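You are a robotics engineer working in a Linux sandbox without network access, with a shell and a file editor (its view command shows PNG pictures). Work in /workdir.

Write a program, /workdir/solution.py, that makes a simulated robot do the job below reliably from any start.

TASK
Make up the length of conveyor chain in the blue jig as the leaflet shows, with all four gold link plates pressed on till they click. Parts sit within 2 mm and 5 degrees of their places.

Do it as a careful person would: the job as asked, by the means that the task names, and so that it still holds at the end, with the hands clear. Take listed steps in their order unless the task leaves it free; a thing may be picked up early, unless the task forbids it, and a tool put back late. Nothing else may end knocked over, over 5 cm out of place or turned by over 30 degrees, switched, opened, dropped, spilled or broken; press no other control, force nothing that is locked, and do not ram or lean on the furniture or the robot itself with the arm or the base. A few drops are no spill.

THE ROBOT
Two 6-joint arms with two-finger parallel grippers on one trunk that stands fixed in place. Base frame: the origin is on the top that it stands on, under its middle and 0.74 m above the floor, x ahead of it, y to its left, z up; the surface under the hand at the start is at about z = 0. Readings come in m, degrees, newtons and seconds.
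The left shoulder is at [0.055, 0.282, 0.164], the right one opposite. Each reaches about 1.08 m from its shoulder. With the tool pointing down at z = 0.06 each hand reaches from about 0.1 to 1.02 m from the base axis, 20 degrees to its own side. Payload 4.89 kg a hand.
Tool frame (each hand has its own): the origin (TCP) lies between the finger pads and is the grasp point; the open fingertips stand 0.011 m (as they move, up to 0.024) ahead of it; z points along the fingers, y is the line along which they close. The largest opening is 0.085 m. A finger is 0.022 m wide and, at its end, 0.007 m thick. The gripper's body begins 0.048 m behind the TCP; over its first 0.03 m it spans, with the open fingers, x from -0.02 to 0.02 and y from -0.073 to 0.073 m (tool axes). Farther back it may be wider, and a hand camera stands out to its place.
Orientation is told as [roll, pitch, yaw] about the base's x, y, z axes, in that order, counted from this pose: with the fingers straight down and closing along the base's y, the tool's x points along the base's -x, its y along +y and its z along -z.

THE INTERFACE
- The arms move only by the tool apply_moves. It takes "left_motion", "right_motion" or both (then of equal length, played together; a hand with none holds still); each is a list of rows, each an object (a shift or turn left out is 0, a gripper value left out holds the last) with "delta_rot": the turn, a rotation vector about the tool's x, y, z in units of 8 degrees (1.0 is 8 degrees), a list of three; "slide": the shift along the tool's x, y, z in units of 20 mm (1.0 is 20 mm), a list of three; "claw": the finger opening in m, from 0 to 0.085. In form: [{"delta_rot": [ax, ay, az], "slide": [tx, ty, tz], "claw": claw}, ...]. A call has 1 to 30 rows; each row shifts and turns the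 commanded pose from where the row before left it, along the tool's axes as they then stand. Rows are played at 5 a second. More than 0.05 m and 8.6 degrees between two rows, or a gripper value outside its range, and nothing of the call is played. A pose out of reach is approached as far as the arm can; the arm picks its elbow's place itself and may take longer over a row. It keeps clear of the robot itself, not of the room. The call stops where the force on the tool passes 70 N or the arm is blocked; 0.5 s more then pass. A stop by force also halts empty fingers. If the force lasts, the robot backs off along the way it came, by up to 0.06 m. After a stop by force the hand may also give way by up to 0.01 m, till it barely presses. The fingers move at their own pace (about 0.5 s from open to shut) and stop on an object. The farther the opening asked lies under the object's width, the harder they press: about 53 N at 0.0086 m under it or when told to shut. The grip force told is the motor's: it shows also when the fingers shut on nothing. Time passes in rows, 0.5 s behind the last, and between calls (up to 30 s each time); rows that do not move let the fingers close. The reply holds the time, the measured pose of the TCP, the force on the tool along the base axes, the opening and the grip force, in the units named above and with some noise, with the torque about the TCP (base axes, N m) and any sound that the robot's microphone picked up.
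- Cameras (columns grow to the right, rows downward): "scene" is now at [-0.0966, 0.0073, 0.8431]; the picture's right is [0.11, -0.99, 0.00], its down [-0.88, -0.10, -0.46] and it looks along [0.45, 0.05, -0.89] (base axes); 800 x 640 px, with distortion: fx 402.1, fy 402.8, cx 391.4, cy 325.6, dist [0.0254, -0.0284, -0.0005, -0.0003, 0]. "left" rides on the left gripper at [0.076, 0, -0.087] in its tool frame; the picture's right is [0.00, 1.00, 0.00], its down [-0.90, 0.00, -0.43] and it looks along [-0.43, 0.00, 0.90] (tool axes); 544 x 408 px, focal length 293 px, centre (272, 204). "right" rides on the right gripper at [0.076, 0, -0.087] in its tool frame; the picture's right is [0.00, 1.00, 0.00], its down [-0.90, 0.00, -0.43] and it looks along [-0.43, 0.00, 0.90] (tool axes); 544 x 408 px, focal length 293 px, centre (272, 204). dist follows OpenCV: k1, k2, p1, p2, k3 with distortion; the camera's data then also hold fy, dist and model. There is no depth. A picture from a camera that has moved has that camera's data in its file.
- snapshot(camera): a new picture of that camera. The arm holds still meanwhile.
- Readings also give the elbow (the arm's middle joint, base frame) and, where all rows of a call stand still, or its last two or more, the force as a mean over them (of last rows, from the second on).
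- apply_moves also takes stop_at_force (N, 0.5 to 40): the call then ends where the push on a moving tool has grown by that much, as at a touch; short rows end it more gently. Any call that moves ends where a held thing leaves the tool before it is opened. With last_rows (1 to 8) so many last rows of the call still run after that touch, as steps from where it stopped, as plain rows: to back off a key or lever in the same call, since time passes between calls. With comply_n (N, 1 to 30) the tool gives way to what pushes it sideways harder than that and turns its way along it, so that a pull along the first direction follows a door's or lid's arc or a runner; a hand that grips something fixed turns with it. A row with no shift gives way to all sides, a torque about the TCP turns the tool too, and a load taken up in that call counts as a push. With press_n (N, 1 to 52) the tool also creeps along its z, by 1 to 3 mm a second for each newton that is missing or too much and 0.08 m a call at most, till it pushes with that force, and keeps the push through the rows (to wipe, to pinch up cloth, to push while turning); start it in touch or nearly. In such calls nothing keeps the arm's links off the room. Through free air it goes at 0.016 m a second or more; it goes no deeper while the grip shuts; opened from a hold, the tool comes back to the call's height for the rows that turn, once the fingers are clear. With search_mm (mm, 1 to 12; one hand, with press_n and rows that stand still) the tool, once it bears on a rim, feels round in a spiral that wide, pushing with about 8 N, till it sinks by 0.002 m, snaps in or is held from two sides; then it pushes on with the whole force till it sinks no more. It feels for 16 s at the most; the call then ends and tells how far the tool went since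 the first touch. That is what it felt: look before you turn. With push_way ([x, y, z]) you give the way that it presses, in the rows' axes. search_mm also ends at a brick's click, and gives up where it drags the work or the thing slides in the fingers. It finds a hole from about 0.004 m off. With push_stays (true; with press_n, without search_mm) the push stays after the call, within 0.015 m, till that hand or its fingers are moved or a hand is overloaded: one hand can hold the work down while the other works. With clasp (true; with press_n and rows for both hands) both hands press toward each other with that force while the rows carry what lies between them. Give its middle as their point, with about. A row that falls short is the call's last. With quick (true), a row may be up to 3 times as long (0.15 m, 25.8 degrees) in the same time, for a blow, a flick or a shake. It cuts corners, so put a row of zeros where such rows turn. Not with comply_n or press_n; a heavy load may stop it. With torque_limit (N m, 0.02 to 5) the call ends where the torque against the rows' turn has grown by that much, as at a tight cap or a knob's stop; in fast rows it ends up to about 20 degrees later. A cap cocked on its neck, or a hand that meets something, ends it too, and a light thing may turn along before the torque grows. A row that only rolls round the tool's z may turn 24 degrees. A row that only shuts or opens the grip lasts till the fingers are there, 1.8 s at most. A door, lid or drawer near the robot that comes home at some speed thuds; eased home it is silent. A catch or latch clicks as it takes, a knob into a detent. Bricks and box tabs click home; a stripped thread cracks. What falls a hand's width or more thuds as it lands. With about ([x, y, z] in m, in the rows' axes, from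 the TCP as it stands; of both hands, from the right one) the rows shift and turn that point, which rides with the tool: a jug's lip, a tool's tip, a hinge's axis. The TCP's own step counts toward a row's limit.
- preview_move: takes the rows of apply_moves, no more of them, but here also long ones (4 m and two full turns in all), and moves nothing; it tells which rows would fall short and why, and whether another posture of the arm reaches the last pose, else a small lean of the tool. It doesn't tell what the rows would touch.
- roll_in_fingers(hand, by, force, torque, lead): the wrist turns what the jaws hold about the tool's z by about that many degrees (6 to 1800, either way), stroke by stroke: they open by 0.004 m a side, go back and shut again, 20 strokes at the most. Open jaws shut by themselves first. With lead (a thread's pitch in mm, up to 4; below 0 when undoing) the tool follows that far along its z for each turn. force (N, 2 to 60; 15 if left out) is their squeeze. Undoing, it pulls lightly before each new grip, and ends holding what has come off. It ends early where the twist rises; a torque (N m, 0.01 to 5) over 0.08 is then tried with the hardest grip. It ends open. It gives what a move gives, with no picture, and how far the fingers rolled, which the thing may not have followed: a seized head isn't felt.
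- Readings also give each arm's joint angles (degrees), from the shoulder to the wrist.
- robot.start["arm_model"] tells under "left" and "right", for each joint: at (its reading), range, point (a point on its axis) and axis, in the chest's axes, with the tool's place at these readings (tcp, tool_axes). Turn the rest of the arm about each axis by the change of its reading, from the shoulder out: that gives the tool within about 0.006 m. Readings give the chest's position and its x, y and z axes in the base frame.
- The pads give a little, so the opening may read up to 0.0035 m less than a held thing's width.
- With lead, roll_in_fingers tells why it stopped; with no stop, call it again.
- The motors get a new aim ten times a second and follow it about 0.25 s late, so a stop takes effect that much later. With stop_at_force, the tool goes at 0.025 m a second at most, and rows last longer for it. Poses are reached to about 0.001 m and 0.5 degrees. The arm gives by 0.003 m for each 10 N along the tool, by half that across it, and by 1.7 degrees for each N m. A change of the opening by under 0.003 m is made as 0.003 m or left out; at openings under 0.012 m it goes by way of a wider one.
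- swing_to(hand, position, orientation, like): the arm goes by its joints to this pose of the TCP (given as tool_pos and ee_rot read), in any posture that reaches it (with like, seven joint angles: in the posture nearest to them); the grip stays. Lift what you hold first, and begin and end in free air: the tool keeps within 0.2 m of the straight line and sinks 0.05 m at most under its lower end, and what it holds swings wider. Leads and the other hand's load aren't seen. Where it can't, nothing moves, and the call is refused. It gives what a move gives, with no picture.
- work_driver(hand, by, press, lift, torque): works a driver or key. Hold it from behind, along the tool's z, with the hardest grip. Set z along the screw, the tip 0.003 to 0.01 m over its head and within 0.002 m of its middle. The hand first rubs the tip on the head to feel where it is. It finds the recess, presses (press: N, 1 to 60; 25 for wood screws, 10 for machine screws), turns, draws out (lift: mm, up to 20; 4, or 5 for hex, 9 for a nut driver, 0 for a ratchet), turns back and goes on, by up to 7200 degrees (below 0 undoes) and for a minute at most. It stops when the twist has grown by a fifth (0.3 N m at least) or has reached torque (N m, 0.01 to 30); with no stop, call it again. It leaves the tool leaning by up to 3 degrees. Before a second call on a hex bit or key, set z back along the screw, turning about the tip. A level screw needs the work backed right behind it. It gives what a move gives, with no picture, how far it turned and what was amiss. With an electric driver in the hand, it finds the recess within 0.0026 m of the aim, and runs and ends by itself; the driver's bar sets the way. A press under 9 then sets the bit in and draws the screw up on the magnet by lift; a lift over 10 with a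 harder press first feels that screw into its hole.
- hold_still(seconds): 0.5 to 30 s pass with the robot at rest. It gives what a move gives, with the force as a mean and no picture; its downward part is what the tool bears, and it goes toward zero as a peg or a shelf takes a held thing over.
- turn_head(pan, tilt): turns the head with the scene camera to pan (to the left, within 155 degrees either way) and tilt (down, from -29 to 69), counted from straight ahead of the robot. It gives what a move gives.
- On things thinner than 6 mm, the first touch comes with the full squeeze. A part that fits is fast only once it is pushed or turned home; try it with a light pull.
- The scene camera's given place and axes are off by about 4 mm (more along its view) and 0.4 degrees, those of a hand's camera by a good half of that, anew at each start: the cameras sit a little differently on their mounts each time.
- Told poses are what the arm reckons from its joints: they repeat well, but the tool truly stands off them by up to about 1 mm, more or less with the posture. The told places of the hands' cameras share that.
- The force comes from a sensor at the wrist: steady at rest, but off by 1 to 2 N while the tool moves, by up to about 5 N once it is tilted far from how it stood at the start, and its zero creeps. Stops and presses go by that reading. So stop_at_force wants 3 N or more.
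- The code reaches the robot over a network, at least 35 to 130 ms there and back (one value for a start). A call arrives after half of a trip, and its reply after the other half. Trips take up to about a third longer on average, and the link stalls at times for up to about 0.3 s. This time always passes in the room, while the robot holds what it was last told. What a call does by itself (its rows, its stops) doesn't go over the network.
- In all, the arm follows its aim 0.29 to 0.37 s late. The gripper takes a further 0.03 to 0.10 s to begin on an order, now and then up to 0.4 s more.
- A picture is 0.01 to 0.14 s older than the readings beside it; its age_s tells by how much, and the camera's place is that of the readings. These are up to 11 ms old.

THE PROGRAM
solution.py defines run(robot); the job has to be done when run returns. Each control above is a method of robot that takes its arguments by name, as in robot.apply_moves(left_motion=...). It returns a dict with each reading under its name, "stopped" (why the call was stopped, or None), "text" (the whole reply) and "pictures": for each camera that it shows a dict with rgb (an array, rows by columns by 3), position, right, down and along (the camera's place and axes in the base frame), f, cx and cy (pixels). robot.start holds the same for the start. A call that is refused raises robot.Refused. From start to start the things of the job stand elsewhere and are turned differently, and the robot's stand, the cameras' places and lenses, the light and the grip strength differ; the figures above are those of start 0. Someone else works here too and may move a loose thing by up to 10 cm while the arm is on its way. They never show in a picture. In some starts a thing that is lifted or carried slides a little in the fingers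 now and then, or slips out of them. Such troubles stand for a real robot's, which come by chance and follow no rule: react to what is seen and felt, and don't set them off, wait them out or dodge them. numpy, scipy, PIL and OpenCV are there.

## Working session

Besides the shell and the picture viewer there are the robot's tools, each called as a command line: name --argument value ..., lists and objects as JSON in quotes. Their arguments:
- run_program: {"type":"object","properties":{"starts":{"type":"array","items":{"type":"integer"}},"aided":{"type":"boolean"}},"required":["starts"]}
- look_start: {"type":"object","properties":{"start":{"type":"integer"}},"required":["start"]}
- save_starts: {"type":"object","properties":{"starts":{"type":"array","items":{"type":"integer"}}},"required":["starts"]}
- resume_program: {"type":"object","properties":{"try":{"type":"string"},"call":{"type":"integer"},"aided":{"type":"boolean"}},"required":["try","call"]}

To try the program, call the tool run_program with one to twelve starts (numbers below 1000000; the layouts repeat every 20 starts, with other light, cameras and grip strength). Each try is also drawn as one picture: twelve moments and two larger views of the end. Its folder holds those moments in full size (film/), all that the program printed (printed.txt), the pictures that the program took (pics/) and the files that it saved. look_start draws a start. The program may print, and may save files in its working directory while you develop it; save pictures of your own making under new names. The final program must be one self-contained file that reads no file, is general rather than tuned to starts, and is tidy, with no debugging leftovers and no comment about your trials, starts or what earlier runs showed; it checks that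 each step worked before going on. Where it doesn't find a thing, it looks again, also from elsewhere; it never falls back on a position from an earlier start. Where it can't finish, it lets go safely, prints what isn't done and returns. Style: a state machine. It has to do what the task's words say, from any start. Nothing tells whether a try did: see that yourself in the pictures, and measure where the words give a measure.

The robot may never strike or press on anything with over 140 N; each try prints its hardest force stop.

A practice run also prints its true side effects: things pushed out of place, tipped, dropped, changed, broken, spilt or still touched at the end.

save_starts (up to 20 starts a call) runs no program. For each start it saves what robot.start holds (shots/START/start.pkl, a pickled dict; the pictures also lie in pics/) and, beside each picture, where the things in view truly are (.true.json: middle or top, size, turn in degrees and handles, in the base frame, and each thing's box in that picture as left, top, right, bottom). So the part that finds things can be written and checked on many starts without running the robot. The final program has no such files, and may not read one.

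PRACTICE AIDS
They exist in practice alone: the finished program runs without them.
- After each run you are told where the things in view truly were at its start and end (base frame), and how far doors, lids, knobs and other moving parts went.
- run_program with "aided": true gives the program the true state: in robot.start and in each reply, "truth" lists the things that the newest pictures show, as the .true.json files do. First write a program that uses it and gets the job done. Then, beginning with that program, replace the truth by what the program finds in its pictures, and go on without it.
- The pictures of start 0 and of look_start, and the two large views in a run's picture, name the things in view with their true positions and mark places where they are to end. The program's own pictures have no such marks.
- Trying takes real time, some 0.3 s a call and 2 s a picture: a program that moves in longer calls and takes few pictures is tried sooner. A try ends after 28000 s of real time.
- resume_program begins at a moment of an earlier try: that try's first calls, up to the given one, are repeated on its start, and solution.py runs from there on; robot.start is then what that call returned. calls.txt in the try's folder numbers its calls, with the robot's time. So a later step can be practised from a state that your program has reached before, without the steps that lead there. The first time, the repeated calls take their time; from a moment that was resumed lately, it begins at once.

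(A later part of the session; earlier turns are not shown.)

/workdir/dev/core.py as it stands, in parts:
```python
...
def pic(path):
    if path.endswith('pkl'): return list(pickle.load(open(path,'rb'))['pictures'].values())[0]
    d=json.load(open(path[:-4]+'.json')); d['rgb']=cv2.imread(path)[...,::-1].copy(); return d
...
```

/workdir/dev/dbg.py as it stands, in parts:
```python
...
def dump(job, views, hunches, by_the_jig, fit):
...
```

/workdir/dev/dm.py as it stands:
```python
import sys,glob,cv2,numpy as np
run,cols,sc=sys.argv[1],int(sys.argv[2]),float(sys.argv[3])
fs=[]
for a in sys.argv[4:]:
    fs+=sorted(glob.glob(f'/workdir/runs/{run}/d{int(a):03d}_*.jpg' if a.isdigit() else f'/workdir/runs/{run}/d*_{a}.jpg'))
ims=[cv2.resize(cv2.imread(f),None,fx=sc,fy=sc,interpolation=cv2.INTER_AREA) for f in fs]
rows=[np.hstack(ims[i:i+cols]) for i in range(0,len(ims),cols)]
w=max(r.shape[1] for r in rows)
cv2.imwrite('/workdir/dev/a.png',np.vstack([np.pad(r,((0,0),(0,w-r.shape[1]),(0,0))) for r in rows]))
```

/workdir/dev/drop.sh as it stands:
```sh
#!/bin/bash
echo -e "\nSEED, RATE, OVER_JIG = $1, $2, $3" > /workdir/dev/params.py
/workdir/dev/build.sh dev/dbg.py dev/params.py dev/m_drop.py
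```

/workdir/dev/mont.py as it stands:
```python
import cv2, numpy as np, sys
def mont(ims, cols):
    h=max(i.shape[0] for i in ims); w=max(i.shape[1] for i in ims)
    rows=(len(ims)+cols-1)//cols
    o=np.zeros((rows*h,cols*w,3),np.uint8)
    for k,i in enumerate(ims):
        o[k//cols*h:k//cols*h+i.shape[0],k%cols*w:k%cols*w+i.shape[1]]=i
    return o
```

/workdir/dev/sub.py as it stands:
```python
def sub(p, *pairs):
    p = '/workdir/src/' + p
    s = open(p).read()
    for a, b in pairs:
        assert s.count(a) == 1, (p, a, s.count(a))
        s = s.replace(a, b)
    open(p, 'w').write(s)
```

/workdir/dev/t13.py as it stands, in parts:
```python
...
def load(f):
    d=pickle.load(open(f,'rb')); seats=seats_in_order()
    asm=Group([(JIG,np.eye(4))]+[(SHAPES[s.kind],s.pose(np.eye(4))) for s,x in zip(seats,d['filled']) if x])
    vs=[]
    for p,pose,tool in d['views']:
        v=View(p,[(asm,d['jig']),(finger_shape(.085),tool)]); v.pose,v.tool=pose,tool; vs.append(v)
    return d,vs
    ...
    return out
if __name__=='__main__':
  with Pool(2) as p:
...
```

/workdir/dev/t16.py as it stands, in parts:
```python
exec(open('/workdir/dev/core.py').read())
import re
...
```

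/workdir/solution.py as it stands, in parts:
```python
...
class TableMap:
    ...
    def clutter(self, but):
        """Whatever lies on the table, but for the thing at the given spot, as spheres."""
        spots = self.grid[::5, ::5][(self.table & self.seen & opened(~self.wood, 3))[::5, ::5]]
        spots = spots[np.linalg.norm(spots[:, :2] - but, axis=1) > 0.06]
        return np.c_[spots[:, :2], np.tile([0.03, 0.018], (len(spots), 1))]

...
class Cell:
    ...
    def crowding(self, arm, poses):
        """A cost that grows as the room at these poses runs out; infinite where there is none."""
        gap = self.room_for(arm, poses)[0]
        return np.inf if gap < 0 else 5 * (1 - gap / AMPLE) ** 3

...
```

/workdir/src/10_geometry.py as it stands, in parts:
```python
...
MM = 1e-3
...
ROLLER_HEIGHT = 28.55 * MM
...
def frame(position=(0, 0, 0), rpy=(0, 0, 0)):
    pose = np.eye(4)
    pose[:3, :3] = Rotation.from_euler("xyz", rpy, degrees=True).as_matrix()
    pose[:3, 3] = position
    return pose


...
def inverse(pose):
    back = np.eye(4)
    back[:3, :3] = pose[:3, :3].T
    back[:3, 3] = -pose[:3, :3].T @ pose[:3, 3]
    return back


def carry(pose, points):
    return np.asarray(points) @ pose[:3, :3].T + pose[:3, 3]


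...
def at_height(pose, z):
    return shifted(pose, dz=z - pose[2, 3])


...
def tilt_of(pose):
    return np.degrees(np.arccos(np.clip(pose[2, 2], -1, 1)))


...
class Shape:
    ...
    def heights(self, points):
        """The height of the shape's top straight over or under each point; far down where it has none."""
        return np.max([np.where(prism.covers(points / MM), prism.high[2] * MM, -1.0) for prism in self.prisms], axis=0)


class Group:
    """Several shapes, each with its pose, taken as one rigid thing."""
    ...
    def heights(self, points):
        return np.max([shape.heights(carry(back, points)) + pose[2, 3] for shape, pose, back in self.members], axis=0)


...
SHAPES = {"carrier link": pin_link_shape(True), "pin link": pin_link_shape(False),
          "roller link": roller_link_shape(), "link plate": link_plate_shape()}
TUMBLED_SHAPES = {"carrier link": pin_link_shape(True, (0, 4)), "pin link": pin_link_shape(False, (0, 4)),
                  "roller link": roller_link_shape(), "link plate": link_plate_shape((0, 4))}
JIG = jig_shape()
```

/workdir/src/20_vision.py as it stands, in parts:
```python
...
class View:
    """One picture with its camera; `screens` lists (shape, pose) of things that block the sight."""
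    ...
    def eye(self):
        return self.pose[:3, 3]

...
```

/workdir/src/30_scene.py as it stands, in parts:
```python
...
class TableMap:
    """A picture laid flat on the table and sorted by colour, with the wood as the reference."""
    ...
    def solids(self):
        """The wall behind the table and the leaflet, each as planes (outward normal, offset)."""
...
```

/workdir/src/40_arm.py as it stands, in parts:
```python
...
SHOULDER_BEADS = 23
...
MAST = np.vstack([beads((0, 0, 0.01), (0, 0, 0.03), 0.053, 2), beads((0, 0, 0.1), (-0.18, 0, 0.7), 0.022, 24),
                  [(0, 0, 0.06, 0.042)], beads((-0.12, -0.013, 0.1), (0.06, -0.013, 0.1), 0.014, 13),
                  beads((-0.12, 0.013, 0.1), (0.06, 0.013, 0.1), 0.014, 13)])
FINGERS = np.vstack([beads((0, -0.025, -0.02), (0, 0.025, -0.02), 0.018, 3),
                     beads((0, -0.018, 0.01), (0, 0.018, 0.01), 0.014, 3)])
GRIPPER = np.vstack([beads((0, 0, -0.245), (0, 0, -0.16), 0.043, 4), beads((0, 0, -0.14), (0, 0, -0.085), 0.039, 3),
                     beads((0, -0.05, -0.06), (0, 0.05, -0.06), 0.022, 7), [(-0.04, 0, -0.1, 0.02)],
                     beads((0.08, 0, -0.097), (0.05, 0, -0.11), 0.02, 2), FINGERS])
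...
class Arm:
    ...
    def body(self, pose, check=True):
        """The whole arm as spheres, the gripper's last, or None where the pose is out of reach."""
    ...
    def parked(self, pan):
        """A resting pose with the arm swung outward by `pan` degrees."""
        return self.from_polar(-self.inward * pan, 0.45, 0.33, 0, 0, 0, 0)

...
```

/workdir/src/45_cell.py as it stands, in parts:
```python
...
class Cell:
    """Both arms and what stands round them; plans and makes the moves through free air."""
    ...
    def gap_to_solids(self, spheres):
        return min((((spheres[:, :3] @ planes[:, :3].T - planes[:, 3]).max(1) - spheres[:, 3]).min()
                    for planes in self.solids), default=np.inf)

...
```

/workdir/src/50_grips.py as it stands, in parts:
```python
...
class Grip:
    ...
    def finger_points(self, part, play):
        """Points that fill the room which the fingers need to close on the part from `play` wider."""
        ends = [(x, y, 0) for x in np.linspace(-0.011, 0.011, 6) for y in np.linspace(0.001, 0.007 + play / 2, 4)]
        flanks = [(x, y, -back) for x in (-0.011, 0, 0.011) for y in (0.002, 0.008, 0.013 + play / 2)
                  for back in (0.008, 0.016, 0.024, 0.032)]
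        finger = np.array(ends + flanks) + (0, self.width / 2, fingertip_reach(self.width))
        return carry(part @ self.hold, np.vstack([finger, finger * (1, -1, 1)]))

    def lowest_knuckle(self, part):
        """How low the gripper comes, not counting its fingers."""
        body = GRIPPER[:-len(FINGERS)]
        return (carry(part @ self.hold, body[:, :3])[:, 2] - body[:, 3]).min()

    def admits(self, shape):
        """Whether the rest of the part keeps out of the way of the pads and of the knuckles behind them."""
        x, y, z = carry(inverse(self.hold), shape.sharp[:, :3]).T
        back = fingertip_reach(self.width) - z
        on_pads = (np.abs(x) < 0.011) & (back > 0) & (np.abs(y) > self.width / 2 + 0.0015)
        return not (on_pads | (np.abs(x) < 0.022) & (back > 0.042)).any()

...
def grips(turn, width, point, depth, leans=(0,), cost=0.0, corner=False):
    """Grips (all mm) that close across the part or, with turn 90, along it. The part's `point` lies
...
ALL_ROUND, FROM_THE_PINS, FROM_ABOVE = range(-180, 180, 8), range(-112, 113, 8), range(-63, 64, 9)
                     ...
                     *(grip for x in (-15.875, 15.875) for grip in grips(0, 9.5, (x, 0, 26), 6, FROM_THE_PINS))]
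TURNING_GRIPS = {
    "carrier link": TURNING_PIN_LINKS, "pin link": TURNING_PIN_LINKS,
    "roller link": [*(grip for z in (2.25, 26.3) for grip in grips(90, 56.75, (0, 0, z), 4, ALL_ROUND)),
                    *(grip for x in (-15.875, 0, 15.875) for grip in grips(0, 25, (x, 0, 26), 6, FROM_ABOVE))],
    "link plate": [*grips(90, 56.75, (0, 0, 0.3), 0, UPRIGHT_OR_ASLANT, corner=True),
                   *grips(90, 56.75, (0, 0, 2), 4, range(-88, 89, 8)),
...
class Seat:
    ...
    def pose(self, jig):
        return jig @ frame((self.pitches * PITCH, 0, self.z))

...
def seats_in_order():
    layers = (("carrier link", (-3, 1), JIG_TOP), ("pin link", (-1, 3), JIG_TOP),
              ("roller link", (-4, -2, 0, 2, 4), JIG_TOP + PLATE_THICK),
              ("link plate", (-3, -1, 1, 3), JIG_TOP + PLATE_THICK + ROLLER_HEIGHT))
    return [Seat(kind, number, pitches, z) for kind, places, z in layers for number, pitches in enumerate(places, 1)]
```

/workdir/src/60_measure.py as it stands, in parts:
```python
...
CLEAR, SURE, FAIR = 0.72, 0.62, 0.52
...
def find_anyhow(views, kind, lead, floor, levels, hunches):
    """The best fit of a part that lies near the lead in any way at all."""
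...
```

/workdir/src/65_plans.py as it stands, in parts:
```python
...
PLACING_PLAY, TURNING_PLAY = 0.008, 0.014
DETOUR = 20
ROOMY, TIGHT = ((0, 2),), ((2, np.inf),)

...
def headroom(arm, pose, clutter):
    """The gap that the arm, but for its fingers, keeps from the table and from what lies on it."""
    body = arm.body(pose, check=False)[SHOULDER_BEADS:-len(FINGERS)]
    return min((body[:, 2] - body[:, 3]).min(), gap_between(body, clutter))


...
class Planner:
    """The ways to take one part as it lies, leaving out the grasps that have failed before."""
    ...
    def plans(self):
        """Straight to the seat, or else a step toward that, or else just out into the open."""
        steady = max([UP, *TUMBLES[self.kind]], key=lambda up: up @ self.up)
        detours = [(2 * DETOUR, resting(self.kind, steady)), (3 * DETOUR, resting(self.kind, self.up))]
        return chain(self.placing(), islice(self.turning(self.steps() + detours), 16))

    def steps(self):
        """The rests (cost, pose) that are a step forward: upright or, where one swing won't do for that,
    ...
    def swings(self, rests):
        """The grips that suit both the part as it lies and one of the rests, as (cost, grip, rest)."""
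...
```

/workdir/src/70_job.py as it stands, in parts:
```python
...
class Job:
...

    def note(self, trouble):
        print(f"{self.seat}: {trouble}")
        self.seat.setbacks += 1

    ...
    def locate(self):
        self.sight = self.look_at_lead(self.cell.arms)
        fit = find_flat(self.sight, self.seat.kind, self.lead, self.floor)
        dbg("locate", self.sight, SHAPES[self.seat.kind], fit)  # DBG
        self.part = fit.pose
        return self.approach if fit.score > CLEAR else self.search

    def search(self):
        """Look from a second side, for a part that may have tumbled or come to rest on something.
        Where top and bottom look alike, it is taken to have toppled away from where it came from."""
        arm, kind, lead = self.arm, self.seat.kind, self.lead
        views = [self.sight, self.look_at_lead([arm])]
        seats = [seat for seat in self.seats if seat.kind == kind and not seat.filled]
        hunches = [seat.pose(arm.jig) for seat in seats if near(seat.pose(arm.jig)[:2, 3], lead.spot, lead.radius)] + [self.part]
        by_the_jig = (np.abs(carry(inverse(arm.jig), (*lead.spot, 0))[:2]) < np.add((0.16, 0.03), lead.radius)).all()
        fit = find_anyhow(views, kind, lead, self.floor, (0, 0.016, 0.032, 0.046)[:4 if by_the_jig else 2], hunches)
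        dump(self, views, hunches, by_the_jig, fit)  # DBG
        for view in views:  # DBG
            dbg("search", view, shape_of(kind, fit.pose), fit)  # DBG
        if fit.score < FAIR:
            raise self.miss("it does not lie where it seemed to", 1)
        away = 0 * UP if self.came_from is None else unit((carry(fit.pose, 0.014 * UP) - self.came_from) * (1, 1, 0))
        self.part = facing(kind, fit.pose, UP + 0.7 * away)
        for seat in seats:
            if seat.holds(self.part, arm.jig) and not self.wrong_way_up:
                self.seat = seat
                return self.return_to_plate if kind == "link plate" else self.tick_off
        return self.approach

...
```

```bash
cd /workdir; cat > dev/t17.py <<'E'
exec(open('/workdir/dev/core.py').read())
from collections import Counter
class R: pass
def setup(run, n, scene):
    r=R(); r.start=pickle.load(open('/workdir/shots/0/start.pkl','rb'))
    d=pickle.load(open(f'/workdir/runs/{run}/s{n:03d}.pkl','rb'))
    cell=Cell(r)
    for a in cell.arms: a.jig=d['jig']; a.aim=a.parked(150); a.pan=150
    table=TableMap(View(pic(f'/workdir/runs/{run}/pics/{scene}_scene.png')),np.vstack([MAST]+[a.body(a.aim,check=False) for a in cell.arms])+(0,0,0,.01))
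    cell.solids=table.solids()
    seats=seats_in_order()
    asm=Group([(JIG,np.eye(4))]+[(SHAPES[s.kind],s.pose(np.eye(4))) for s,f in zip(seats,d['filled']) if f])
    seat=seats[d['filled'].index(False)]
    return cell,table,asm,d,seat
if __name__=='__main__':
    cell,table,asm,d,seat=setup('034_start13',54,'314')
    part=d['fit'][0]; print(part, len(table.free_spots))
    P=Planner(cell,table,asm,d['jig'],seat,part,False,[])
    floor=d['jig'][2,3]
    for g in TURNING_GRIPS[seat.kind][::2]:
        t=180-tilt_of(part@g.hold)
        if t<75:
            pts=carry(inverse(P.jig), g.finger_points(part, TURNING_PLAY))
            print(round(g.width*1e3),round(t),'kn',round(g.lowest_knuckle(part)*1e3),g.admits(TUMBLED_SHAPES[seat.kind]),'gap',round(1e3*(pts[:, 2] - np.maximum(asm.heights(pts), 0)).min(),1),end=' | ')
    print([(round(c,1),round(g.width*1e3)) for c,g,r in P.swings(P.steps())][:10])
E
python dev/t17.py; python dev/dm.py 034_start13 2 1 54 55
```

```text
[[ 0.91  0.38 -0.15  0.34]
 [-0.14 -0.05 -0.99  0.02]
 [-0.38  0.92  0.    0.02]
 [ 0.    0.    0.    1.  ]] 8
57 71 kn -35 True gap -8.6 | 57 64 kn -17 True gap -8.5 | 57 57 kn 0 True gap -8.2 | 57 50 kn 18 True gap -7.7 | 57 43 kn 33 True gap -7.0 | 57 37 kn 38 True gap -6.1 | 57 31 kn 42 True gap -5.0 | 57 26 kn 45 True gap -3.8 | 57 23 kn 47 True gap -2.5 | 57 23 kn 47 True gap -1.9 | 57 25 kn 46 True gap -3.3 | 57 29 kn 44 True gap -4.5 | 57 34 kn 40 True gap -5.6 | 57 40 kn 35 True gap -6.6 | 57 47 kn 29 True gap -7.4 | 57 54 kn 22 True gap -8.0 | 57 61 kn 14 True gap -8.4 | 57 68 kn 5 True gap -8.6 | 57 71 kn -35 True gap -8.5 | 57 64 kn -17 True gap -8.4 | 57 57 kn 0 True gap -8.1 | 57 50 kn 18 True gap -7.6 | 57 43 kn 33 True gap -6.9 | 57 37 kn 38 True gap -6.0 | 57 31 kn 42 True gap -4.9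 | 57 26 kn 45 True gap -3.7 | 57 23 kn 47 True gap -2.4 | 57 23 kn 47 True gap -1.8 | 57 25 kn 46 True gap -3.2 | 57 29 kn 44 True gap -4.4 | 57 34 kn 40 True gap -5.5 | 57 40 kn 35 True gap -6.5 | 57 47 kn 29 True gap -7.3 | 57 54 kn 22 True gap -7.9 | 57 61 kn 14 True gap -8.3 | 57 68 kn 6 True gap -8.5 | 25 70 kn -17 True gap -18.1 | 25 72 kn -19 True gap -18.8 | 25 74 kn -22 True gap -19.5 | 25 70 kn -23 True gap -23.2 | 25 72 kn -25 True gap -24.3 | 25 74 kn -28 True gap -23.4 | 25 70 kn -29 False gap -22.9 | 25 72 kn -32 True gap -23.5 | 25 74 kn -35 True gap -24.9 | []
```

View /workdir/dev/a.png

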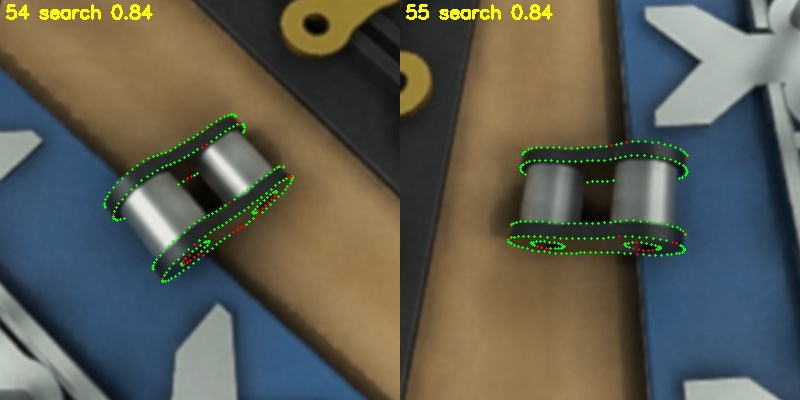

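```bash
cd /workdir/dev; python - <<'E'
from sub import sub
sub('50_grips.py',
('''TURNING_GRIPS = {''','''BY_THE_FACES = [replace(grip, hold=frame((0, 0, ROLLER_HEIGHT / 2), (90, 0, 0)) @ grip.hold)
                for grip in grips(0, ROLLER_HEIGHT / MM, (0, 0, 0), 3, ALL_ROUND)]
TURNING_GRIPS = {'''),
('''(x, 0, 26), 6, FROM_ABOVE))],''','''(x, 0, 26), 6, FROM_ABOVE)), *BY_THE_FACES],'''))
E
cd ..; cat > dev/t18.py <<'E'
exec(open('/workdir/dev/t17.py').read().split("if __name__")[0])
import time
cell,table,asm,d,seat=setup('034_start13',54,'314')
part=d['fit'][0]; t=time.time()
P=Planner(cell,table,asm,d['jig'],seat,part,False,[])
for p in islice(P.plans(),2): print(p.cost,p.arm.hand,p.grip.width,180-tilt_of(part@p.grip.hold),p.landing[:3,3],tilt_of(p.landing),time.time()-t)
fs=sorted(glob.glob('/workdir/runs/034_start9/pics/*scene.png')); print([f[-13:-10] for f in fs])
cell,table,asm,d,seat=setup('034_start9',107,fs[-3][-13:-10])
part=frame((.27353,-.00205,.01427),(0,0,66.7)); arm=cell.arms[1]
P=Planner(cell,table,asm,d['jig'],seat,part,False,[])
for p in islice(P.plans(),1):
    g=part@p.grip.hold; print(p.cost,p.arm.hand,p.grip.width,g[:3,3],g[:3,2]); b=p.arm.body(at_height(g,.0426))
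    print(b[SHOULDER_BEADS:][[0,4,5,10,16,17,21,22,25,26,29]]*1000, cell.gap_to_solids(b), headroom(p.arm,g,P.clutter), cell.solids)
E
python dev/t18.py; grep -n " 120[0-9]\.[0-9]" runs/034_start9/calls.txt; ls runs/034_start9/film
```

```text
40.71978823997688 right 0.028550000000000002 14.395764799537574 [ 0.49 -0.3   0.01] 89.99999999999999 0.4914090633392334
40.71978823997688 left 0.028550000000000002 14.395764799537574 [ 0.48 -0.3   0.01] 89.99999999999999 0.6521930694580078
['000', '012', '085', '262', '365', '471', '615', '625', '713', '737', '749']
672:672 1200.0 s apply_moves
673:673 1201.1 s apply_moves
674:674 1201.2 s snapshot
675:675 1202.7 s apply_moves
676:676 1204.1 s apply_moves
677:677 1205.5 s apply_moves
678:678 1208.1 s apply_moves
679:679 1209.0 s apply_moves
00_0s.png
01_59s.png
02_108s.png
03_168s.png
04_276s.png
05_379s.png
06_604s.png
07_758s.png
08_907s.png
09_1080s.png
10_1227s.png
11_1428s.png
```

```bash
cd /workdir; cat > dev/t18.py <<'E'
exec(open('/workdir/dev/t17.py').read().split("if __name__")[0])
cell,table,asm,d,seat=setup('034_start9',107,'625')
part=frame((.27353,-.00205,.01427),(0,0,66.7)); arm=cell.arms[1]
for g in TURNING_GRIPS['link plate'][:40]:
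    t=part@g.hold
    if g.width>.05 and abs(180-tilt_of(t)-63)<1:
        t=at_height(t,.0426); b=arm.body(t)
        print(t[:3,3]*1000,t[:3,2], None if b is None else (cell.gap_to_solids(b), headroom(arm,t,table.clutter(part[:2,3])),cell.crowding(arm,[t])))
        if b is not None: print((b[SHOULDER_BEADS:][[0,5,16,17,21,22,25,26]]*1000).round())
print(cell.solids)
E
python dev/t18.py; cat > dev/m_see.py <<'E'


def run(robot):
    print(robot.start["text"][:900])
    robot.snapshot(camera="scene")
E
cp solution.py /tmp/keep.py; cp dev/m_see.py solution.py
```

```text
[284.8   -6.91  42.6 ] [-0.82  0.35 -0.45] (np.float64(0.09236369703930362), np.float64(-0.014702784868527299), inf)
[[188. 118. 475.  63.]
 [286. 239. 475.  45.]
 [526.  36. 241.  45.]
 [535.  48. 241.  45.]
 [446. -63. 241.  45.]
 [441. -58. 254.  45.]
 [483. -92. 152.  45.]
 [485. -93. 154.  43.]]
[284.8   -6.91  42.6 ] [-0.82  0.35 -0.45] (np.float64(0.09236369703930362), np.float64(-0.01538653754821492), 0.0)
[[188. 118. 475.  63.]
 [286. 239. 475.  45.]
 [526.  36. 241.  45.]
 [535.  48. 241.  45.]
 [446. -63. 241.  45.]
 [441. -58. 254.  45.]
 [483. -92. 152.  45.]
 [485. -93. 154.  43.]]
[262.26   2.81  42.6 ] [ 0.82 -0.35 -0.45] (np.float64(0.26222568384979306), np.float64(0.012696195845491101), np.float64(0.08998379620458886))
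[[ 47.  76. 457.  63.]
 [188. 140. 457.  45.]
 [156. 192.  70.  45.]
 [170. 199.  70.  45.]
 [ 41. 140.  70.  45.]
 [ 37. 147.  58.  45.]
 [ 64.  88. 152.  45.]
 [ 62.  89. 154.  43.]]
[262.26   2.81  42.6 ] [ 0.82 -0.35 -0.45] (np.float64(0.26222568384979306), np.float64(-0.004643443460333404), np.float64(0.08998379620459035))
[[ 47.  76. 457.  63.]
 [188. 140. 457.  45.]
 [156. 192.  70.  45.]
 [170. 199.  70.  45.]
 [ 41. 140.  70.  45.]
 [ 37. 147.  58.  45.]
 [ 64.  88. 152.  45.]
 [ 62.  89. 154.  43.]]
[286.23  -7.52  42.6 ] [-0.83  0.36 -0.44] (np.float64(0.0872160261537938), np.float64(-0.016940857577627668), 0.0)
[[192. 115. 471.  63.]
 [289. 236. 471.  45.]
 [530.  34. 238.  45.]
 [540.  45. 238.  45.]
 [451. -65. 238.  45.]
 [445. -61. 251.  45.]
 [486. -94. 149.  45.]
 [488. -95. 150.  43.]]
[array([[-1.  ,  0.  ,  0.  , -0.82]]), array([[-0.89,  0.03,  0.45, -0.51],
       [ 0.  ,  0.  ,  1.  ,  0.27],
       [ 0.03,  1.  ,  0.  ,  0.21],
       [-0.03, -1.  ,  0.  ,  0.23]])]
```

resume_program --try "034_start9" --call 678

```text
start 9: the program ran to its end; ended at 1208 s after 1 calls; force stops 0; side effects: none; picture: runs/035_start9/film.png
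truly, at the start (base frame, m): roller link middle [0.19, 0.142, 0.014], turned -61.0 degrees; roller link middle [0.505, 0.333, 0.014], turned 38.0 degrees; roller link middle [0.146, 0.27, 0.014], turned -143.0 degrees; roller link middle [0.481, 0.159, 0.014], turned -146.0 degrees; roller link middle [0.345, 0.37, 0.014], turned 108.0 degrees; carrier link middle [0.214, -0.346, 0.02], turned 106.0 degrees; pin link middle [0.402, -0.249, 0.02], turned 102.0 degrees; carrier link middle [0.208, 0.023, 0.02], turned 75.0 degrees; pin link middle [0.294, -0.246, 0.02], turned -145.0 degrees; link plate middle [0.475, 0.072, 0.016], turned 3.0 degrees; link plate middle [0.478, 0.014, 0.016], turned 3.0 degrees; link plate middle [0.481, -0.044, 0.016], turned 3.0 degrees; link plate middle [0.484, -0.102, 0.016], turned 3.0 degrees; leaflet middle [0.665, -0.033, 0.133], turned -92.0 degrees; plate rest middle [0.479, -0.015, 0.007], turned -87.0 degrees
truly, at the end (base frame, m): roller link middle [0.31, -0.087, 0.03], turned 90.0 degrees; roller link middle [0.31, 0.04, 0.03], turned 89.0 degrees; roller link middle [0.311, 0.104, 0.03], turned -90.0 degrees; roller link middle [0.311, -0.023, 0.03], turned 90.0 degrees; carrier link middle [0.333, 0.009, 0.032], turned -89.0 degrees; pin link middle [0.31, -0.055, 0.032], turned 90.0 degrees; link plate middle [0.311, 0.136, 0.047], turned 90.0 degrees; link plate middle [0.311, 0.071, 0.047], turned -90.0 degrees; link plate middle [0.274, -0.002, 0.016], turned -111.0 degrees; link plate middle [0.485, -0.109, 0.016], turned 3.0 degrees; plate rest middle [0.48, -0.021, 0.007], turned -87.0 degrees; leaflet middle [0.665, -0.033, 0.133], turned -92.0 degrees
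time: 1208.1
left_tool_pos: [0.2627, 0.0032, 0.0425]
left_ee_rot: [0.1, 63.3, 156.8]
left_force: [9.1, -1.3, 0.0]
left_moment: [0.11, 0.54, -0.36]
left_grip_width: 0.0707
left_gripper_force: 0.1
left_joint angles: [65.5, 46.7, 0.0, 142.5, 245.0, 126.8, -157.8]
left_elbow: [0.1823, 0.136, 0.4559]
right_tool_pos: [-0.2587, -0.765, 0.3287]
right_ee_rot: [-0.3, -0.1, -149.6]
right_force: [0.5, -0.3, 0.6]
right_moment: [0.06, 0.05, 0.01]
right_grip_width: 0.0853
right_gripper_force: 0.1
right_joint angles: [-149.1, -5.6, 0.0, 98.0, 92.5, 90.3, 0.5]
right_elbow: [0.0991, -0.4049, 0.587]
left joints allow a turn about the tool's z of: [10.0, -330.0]
the left forearm leant on something, up to 63 N
chest position: [-0.0002, -0.0002, 0.164]
chest axes: [[1.0, 0.0, 0.0001], [0.0, 1.0, 0.0001], [-0.0001, -0.0001, 1.0]]
head pan, tilt: [0.0, 65.9]
hardest press of base, trunk or arm so far: 60 N
stop
```

```bash
cd /workdir; ls runs/035_start9/pics runs/035_start9/film | head -20; python - <<'E'
import cv2,glob
f=sorted(glob.glob('/workdir/runs/035_start9/pics/*scene.png'))[-1]
a=cv2.imread(f); b=cv2.imread(sorted(glob.glob('/workdir/runs/035_start9/film/*.png'))[-1])
print(a.shape,b.shape)
b=cv2.resize(b,(int(b.shape[1]*640/b.shape[0]),640))
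import numpy as np
cv2.imwrite('/workdir/dev/a.png',np.hstack([a,b]))
E
```

```text
runs/035_start9/film:
00_0s.png
01_51s.png
02_101s.png
03_148s.png
04_218s.png
05_308s.png
06_428s.png
07_604s.png
08_825s.png
09_970s.png
10_1136s.png
11_1208s.png

runs/035_start9/pics:
735_scene.json
735_scene.png
(640, 800, 3) (400, 640, 3)
```

View /workdir/dev/a.png

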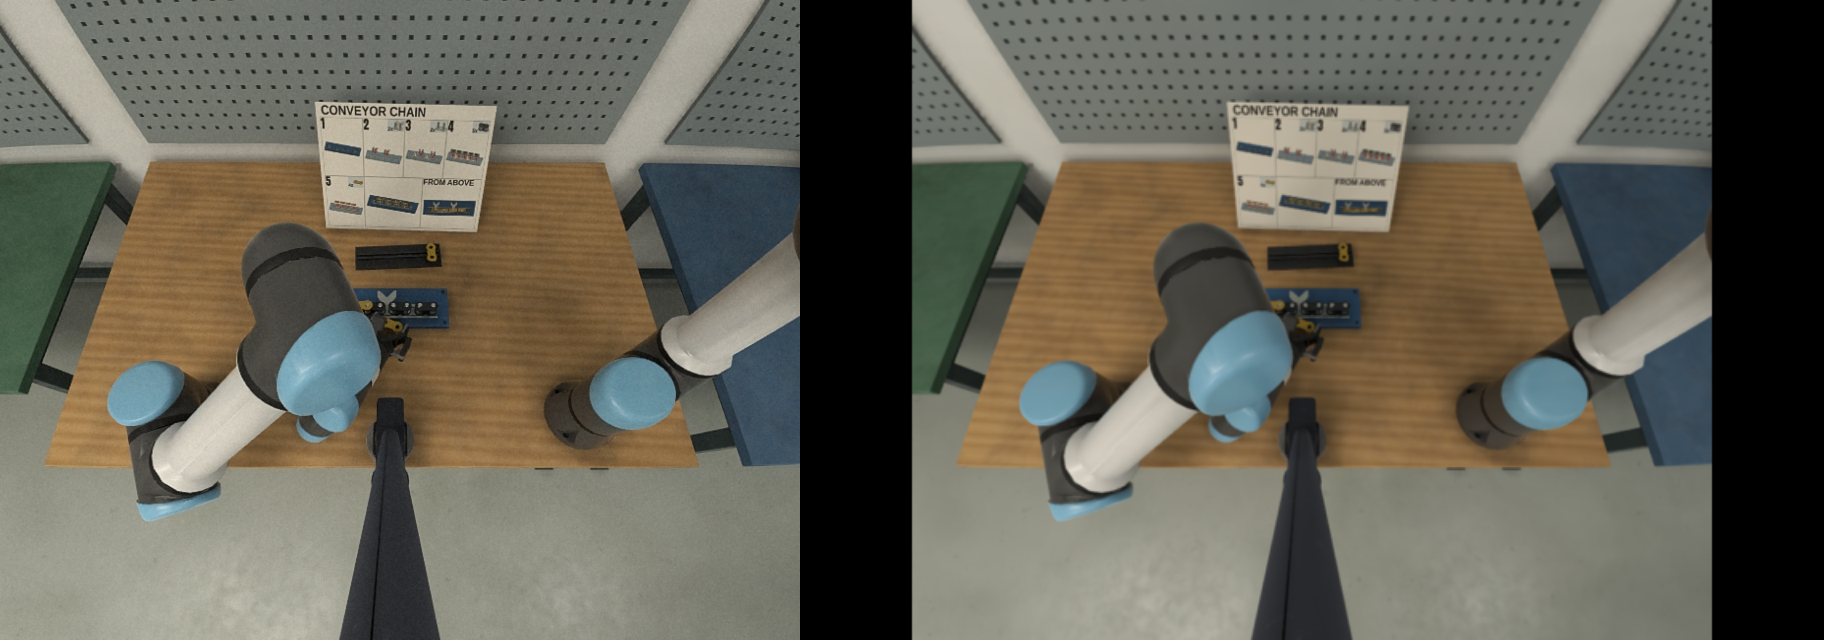

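```bash
cd /workdir/dev; python - <<'E'
from sub import sub
sub('65_plans.py',
('''    body = arm.body(pose, check=False)[SHOULDER_BEADS:-len(FINGERS)]
''','''    body = arm.body(pose, check=False)[SHOULDER_BEADS:-len(FINGERS)]
    body[:len(FINGERS) - len(GRIPPER), 3] += LINK_MARGIN
'''),
('DETOUR = 20\n','LINK_MARGIN = 0.045\nDETOUR = 20\n'))
sub('70_job.py',
('''        by_the_jig = (np.abs(carry(inverse(arm.jig), (*lead.spot, 0))[:2]) < np.add((0.16, 0.03), lead.radius)).all()
        fit = find_anyhow(views, kind, lead, self.floor, (0, 0.016, 0.032, 0.046)[:4 if by_the_jig else 2], hunches)
        dump(self, views, hunches, by_the_jig, fit)  # DBG
''','''        levels = (0, 0.016, 0.032, 0.046) if self.by_the_jig(lead.spot, lead.radius) else (0, 0.016)
        fit = find_anyhow(views, kind, lead, self.floor, levels, hunches)
        dump(self, views, hunches, len(levels) > 2, fit)  # DBG
'''),
('''        return self.approach if fit.score > CLEAR else self.search''',
'''        return self.approach if fit.score > CLEAR and not self.by_the_jig(self.part[:2, 3], 0.035) else self.search'''),
('''    def note(self, trouble):''','''    def by_the_jig(self, spot, reach):
        return (np.abs(carry(inverse(self.arm.jig), (*spot, 0))[:2]) < np.add((0.16, 0.03), reach)).all()

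    def note(self, trouble):'''))
E
cd ..; grep -h "leant\|blocked" runs/0*/log.txt | cut -c1-150 | head; grep -l "leant" runs/0*/* 2>/dev/null | head; dev/drop.sh 2 0.3 0.4
```

```text
  ! 1208.1 [] stopped in row 10 (left hand): the arm was blocked (forearm on something outside); the commanded pose is now the measured one [262.8   2
runs/035_start9/printed.txt
1893 solution.py
```

run_program --starts '[13,2,7]' --aided true

```text
start 13: the program ran to its end; ended at 2682 s after 1288 calls; force stops 0; side effects: none; picture: runs/036_start13/film.png
truly, at the start (base frame, m): roller link middle [0.367, 0.217, 0.014], turned 112.0 degrees; roller link middle [0.359, 0.335, 0.014], turned 88.0 degrees; roller link middle [0.19, 0.295, 0.014], turned 91.0 degrees; roller link middle [0.062, 0.149, 0.014], turned -106.0 degrees; roller link middle [0.23, 0.408, 0.014], turned -132.0 degrees; carrier link middle [0.214, -0.262, 0.02], turned 171.0 degrees; pin link middle [0.385, -0.253, 0.02], turned 108.0 degrees; carrier link middle [0.543, -0.392, 0.02], turned 13.0 degrees; pin link middle [0.331, -0.409, 0.02], turned 73.0 degrees; link plate middle [0.439, 0.075, 0.016], turned -7.0 degrees; link plate middle [0.432, 0.018, 0.016], turned -7.0 degrees; link plate middle [0.425, -0.04, 0.016], turned -7.0 degrees; link plate middle [0.418, -0.098, 0.016], turned -7.0 degrees; leaflet middle [0.626, 0.054, 0.133], turned -81.0 degrees; plate rest middle [0.429, -0.011, 0.007], turned -97.0 degrees
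truly, at the end (base frame, m): roller link middle [0.26, 0.117, 0.03], turned 90.0 degrees; roller link middle [0.261, -0.074, 0.03], turned 90.0 degrees; roller link middle [0.26, -0.01, 0.03], turned -90.0 degrees; roller link middle [0.26, 0.054, 0.03], turned -90.0 degrees; roller link middle [0.26, -0.137, 0.03], turned -88.0 degrees; carrier link middle [0.283, 0.085, 0.032], turned -90.0 degrees; pin link middle [0.261, 0.022, 0.032], turned -90.0 degrees; carrier link middle [0.283, -0.041, 0.032], turned -90.0 degrees; pin link middle [0.26, -0.106, 0.032], turned 88.0 degrees; link plate middle [0.277, -0.111, 0.035], turned 22.0 degrees; link plate middle [0.261, 0.022, 0.047], turned -90.0 degrees; link plate middle [0.26, -0.041, 0.047], turned 90.0 degrees; link plate middle [0.26, 0.085, 0.047], turned -90.0 degrees
s did not get hold of it
link plate 2: the fingers did not get hold of it
link plate 2: the fingers did not get hold of it
link plate 2: the fingers did not get hold of it
link plate 2: set down, to be taken anew
link plate 4: it does not lie where it seemed to
link plate 4: it does not lie where it seemed to
link plate 4: it does not lie where it seemed to
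link plate 4: it does not lie where it seemed to
link plate 4: it does not lie where it seemed to
link plate 4: it does not lie where it seemed to
link plate 4: it does not lie where it seemed to
link plate 4: it does not lie where it seemed to
link plate 4: it does not lie where it seemed to
link plate 4: it does not lie where it seemed to
link plate 4: it does not lie where it seemed to
link plate 4: it does not lie where it seemed to
link plate 4: it has not clicked
link plate 4: it is no longer where it was
Not done: link plate 4

start 2: the program ran to its end; ended at 1521 s after 771 calls; force stops 0; side effects: none; picture: runs/036_start2/film.png
truly, at the start (base frame, m): roller link middle [0.524, 0.293, 0.014], turned -9.0 degrees; roller link middle [0.144, -0.082, 0.014], turned 171.0 degrees; roller link middle [0.238, 0.055, 0.014], turned 126.0 degrees; roller link middle [0.314, 0.3, 0.014], turned 158.0 degrees; roller link middle [0.488, 0.169, 0.014], turned 61.0 degrees; carrier link middle [0.375, -0.268, 0.02], turned 94.0 degrees; pin link middle [0.459, -0.299, 0.02], turned 86.0 degrees; carrier link middle [0.322, -0.401, 0.02], turned 60.0 degrees; pin link middle [0.244, -0.132, 0.02], turned 77.0 degrees; link plate middle [0.443, 0.04, 0.016], turned 2.0 degrees; link plate middle [0.445, -0.018, 0.016], turned 2.0 degrees; link plate middle [0.447, -0.076, 0.016], turned 2.0 degrees; link plate middle [0.449, -0.134, 0.016], turned 2.0 degrees; leaflet middle [0.647, -0.054, 0.133], turned -92.0 degrees; plate rest middle [0.446, -0.047, 0.007], turned -88.0 degrees
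truly, at the end (base frame, m): roller link middle [0.524, 0.293, 0.014], turned -9.0 degrees; roller link middle [0.144, -0.082, 0.014], turned 171.0 degrees; roller link middle [0.276, -0.373, 0.012], turned -45.0 degrees; roller link middle [0.314, 0.3, 0.014], turned 158.0 degrees; roller link middle [0.488, 0.169, 0.014], turned 61.0 degrees; carrier link middle [0.332, 0.035, 0.032], turned -90.0 degrees; pin link middle [0.31, -0.155, 0.032], turned 90.0 degrees; carrier link middle [0.333, -0.092, 0.032], turned -90.0 degrees; pin link middle [0.31, -0.029, 0.032], turned 90.0 degrees; link plate middle [0.443, 0.04, 0.016], turned 2.0 degrees; link plate middle [0.445, -0.018, 0.016], turned 2.0 degrees; link plate middle [0.447, -0.076, 0.016], turned 2.0 degrees; link plate middle [0.449, -0.134, 0.016], turned 2.0 degrees
rier link 1: it does not lie where it seemed to
carrier link 2: it is no longer where it was
carrier link 2: it does not lie where it seemed to
carrier link 2: it does not lie where it seemed to
pin link 1: set down, to be taken anew
pin link 2: set down, to be taken anew
roller link 1: set down, to be taken anew
roller link 1: set down, to be taken anew
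roller link 1: set down, to be taken anew
roller link 1: set down, to be taken anew
roller link 1: set down, to be taken anew
roller link 1: set down, to be taken anew
roller link 1: set down, to be taken anew
roller link 1: set down, to be taken anew
roller link 1: set down, to be taken anew
roller link 1: set down, to be taken anew
roller link 1: set down, to be taken anew
roller link 1: set down, to be taken anew
roller link 1: set down, to be taken anew
Not done: roller link 1, roller link 2, roller link 3, roller link 4, roller lin

start 7: the program ran to its end; ended at 1970 s after 1083 calls; force stops 0; side effects: none; picture: runs/036_start7/film.png
truly, at the start (base frame, m): roller link middle [0.369, 0.454, 0.014], turned -90.0 degrees; roller link middle [0.137, 0.167, 0.014], turned -9.0 degrees; roller link middle [0.357, 0.298, 0.014], turned -122.0 degrees; roller link middle [0.186, 0.245, 0.014], turned 70.0 degrees; roller link middle [0.418, 0.311, 0.014], turned -105.0 degrees; carrier link middle [0.188, -0.038, 0.02], turned 155.0 degrees; pin link middle [0.417, -0.278, 0.02], turned -161.0 degrees; carrier link middle [0.287, -0.222, 0.02], turned 155.0 degrees; pin link middle [0.416, -0.419, 0.02], turned -155.0 degrees; link plate middle [0.479, 0.199, 0.016], turned -1.0 degrees; link plate middle [0.478, 0.141, 0.016], turned -1.0 degrees; link plate middle [0.478, 0.083, 0.016], turned -1.0 degrees; link plate middle [0.477, 0.025, 0.016], turned -1.0 degrees; leaflet middle [0.646, 0.114, 0.133], turned -85.0 degrees; plate rest middle [0.478, 0.112, 0.007], turned -91.0 degrees
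truly, at the end (base frame, m): roller link middle [0.31, -0.087, 0.03], turned 90.0 degrees; roller link middle [0.31, 0.104, 0.03], turned -90.0 degrees; roller link middle [0.31, 0.04, 0.03], turned -90.0 degrees; roller link middle [0.31, 0.167, 0.03], turned -90.0 degrees; roller link middle [0.31, -0.023, 0.03], turned -90.0 degrees; carrier link middle [0.333, 0.136, 0.032], turned -90.0 degrees; pin link middle [0.31, 0.072, 0.032], turned -90.0 degrees; carrier link middle [0.333, 0.008, 0.032], turned -91.0 degrees; pin link middle [0.31, -0.055, 0.032], turned -90.0 degrees; link plate middle [0.31, 0.072, 0.047], turned -90.0 degrees; link plate middle [0.31, 0.135, 0.047], turned -90.0 degrees; link plate middle [0.398, 0.155, 0.002], turned 112.0 degrees; link plate middle [0.31, 0.009, 0.047], turned 89.0 degrees
ate 1: set down, to be taken anew
link plate 1: it has not clicked
link plate 1: set down, to be taken anew
link plate 1: set down, to be taken anew
link plate 2: no hand has room to take it
link plate 2: no hand has room to take it
link plate 3: no hand has room to take it
link plate 4: no hand has room to take it
link plate 4: no hand has room to take it
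link plate 4: no hand has room to take it
link plate 4: no hand has room to take it
link plate 4: it does not lie where it seemed to
link plate 4: it does not lie where it seemed to
link plate 4: no hand has room to take it
link plate 4: no hand has room to take it
link plate 4: no hand has room to take it
link plate 4: no hand has room to take it
link plate 4: no hand has room to take it
link plate 4: no hand has room to take it
link plate 4: no hand has room to take it
link plate 4: no hand has room to take it
Not done: link plate 4
```

```bash
cd /workdir; F='grep -v "seat off\|seat score\|jig score\|^calib\|^\[(\|survey"'; echo == 2; eval $F runs/036_start2/log.txt | awk '/DROP roller link 1/{f=1} f' | cut -c1-150 | head -24; echo == 7;  eval $F runs/036_start7/log.txt | awk '/DROP link plate 2/{f=1} f' | cut -c1-150 | head -10
```

```text
== 2
  DROP roller link 1 [158.29 -46.81  62.  ] 0
roller link 1: test drop
LOST at [ 263.8 -217.8   87.4] 873.4
[888.2] locate roller link 1
  #68 locate score 0.46 n 213 at [ 172.32 -219.93   -0.32] yaw 161.3 tilt 0.0 
  truth [([0.173, -0.213, 0.012], -23.0, 90)] fit mid [ 172.97 -212.9    11.66]
  #69 search score 0.81 n 239 at [ 178.61 -199.78   11.64] yaw -23.3 tilt 89.9 
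  #70 search score 0.81 n 239 at [ 178.61 -199.78   11.64] yaw -23.3 tilt 89.9 
  grip 40.0 left 0.0286 1 (array([ 0.29, -0.36,  0.01]), 90, 0)
  #71 approach score 0.76 n 172 at [ 178.53 -199.48   11.68] yaw -23.3 tilt 89.8 [-0.19  0.04 -0.25 -0.06 -0.04  0.05]
  gripped 0.0285 45.4 [-0.25  0.1   0.3   0.27 -0.1   0.1 ]
  landed [-0.42  1.13  1.4   0.   -0.2   0.2 ] [-1.1  0.7  1.1]
roller link 1: set down, to be taken anew
[949.0] locate roller link 1
  #72 locate score 0.42 n 216 at [ 277.87 -369.8     0.46] yaw 131.3 tilt 0.0 
  truth [([0.275, -0.373, 0.012], -45.0, 90)] fit mid [ 275.31 -373.12   12.17]
  #73 search score 0.72 n 238 at [ 285.45 -363.07   12.16] yaw -45.2 tilt 90.0 
  #74 search score 0.72 n 238 at [ 285.45 -363.07   12.16] yaw -45.2 tilt 90.0 
  grip 40.1 left 0.0286 1 (array([ 0.29, -0.36,  0.01]), 90, 0)
  #75 approach score 0.73 n 171 at [ 285.32 -362.74   12.08] yaw -45.2 tilt 90.0 [-0.32 -0.09 -0.14  0.04  0.06  0.03]
  gripped 0.0285 45.9 [-0.29 -0.3  -0.54 -0.02 -0.01 -0.19]
  landed [-0.57 -0.14 -0.1   0.    0.1  -0.  ] [-0.5  1.   1.4]
roller link 1: set down, to be taken anew
[1004.0] locate roller link 1
== 7
  DROP link plate 2 [-104.98   71.75   62.  ] 0
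link plate 2: test drop
LOST at [381.6 145.5  83.5] 1171.1
[1063.1] locate link plate 2
  #110 locate score 0.97 n 116 at [397.16 155.42  -0.1 ] yaw 112.2 tilt 0.0 
link plate 2: no hand has room to take it
[1207.6] locate link plate 2
  #111 locate score 0.98 n 116 at [398.13 155.24  -0.18] yaw 112.3 tilt 0.0 
link plate 2: no hand has room to take it
[1207.6] locate link plate 2
```

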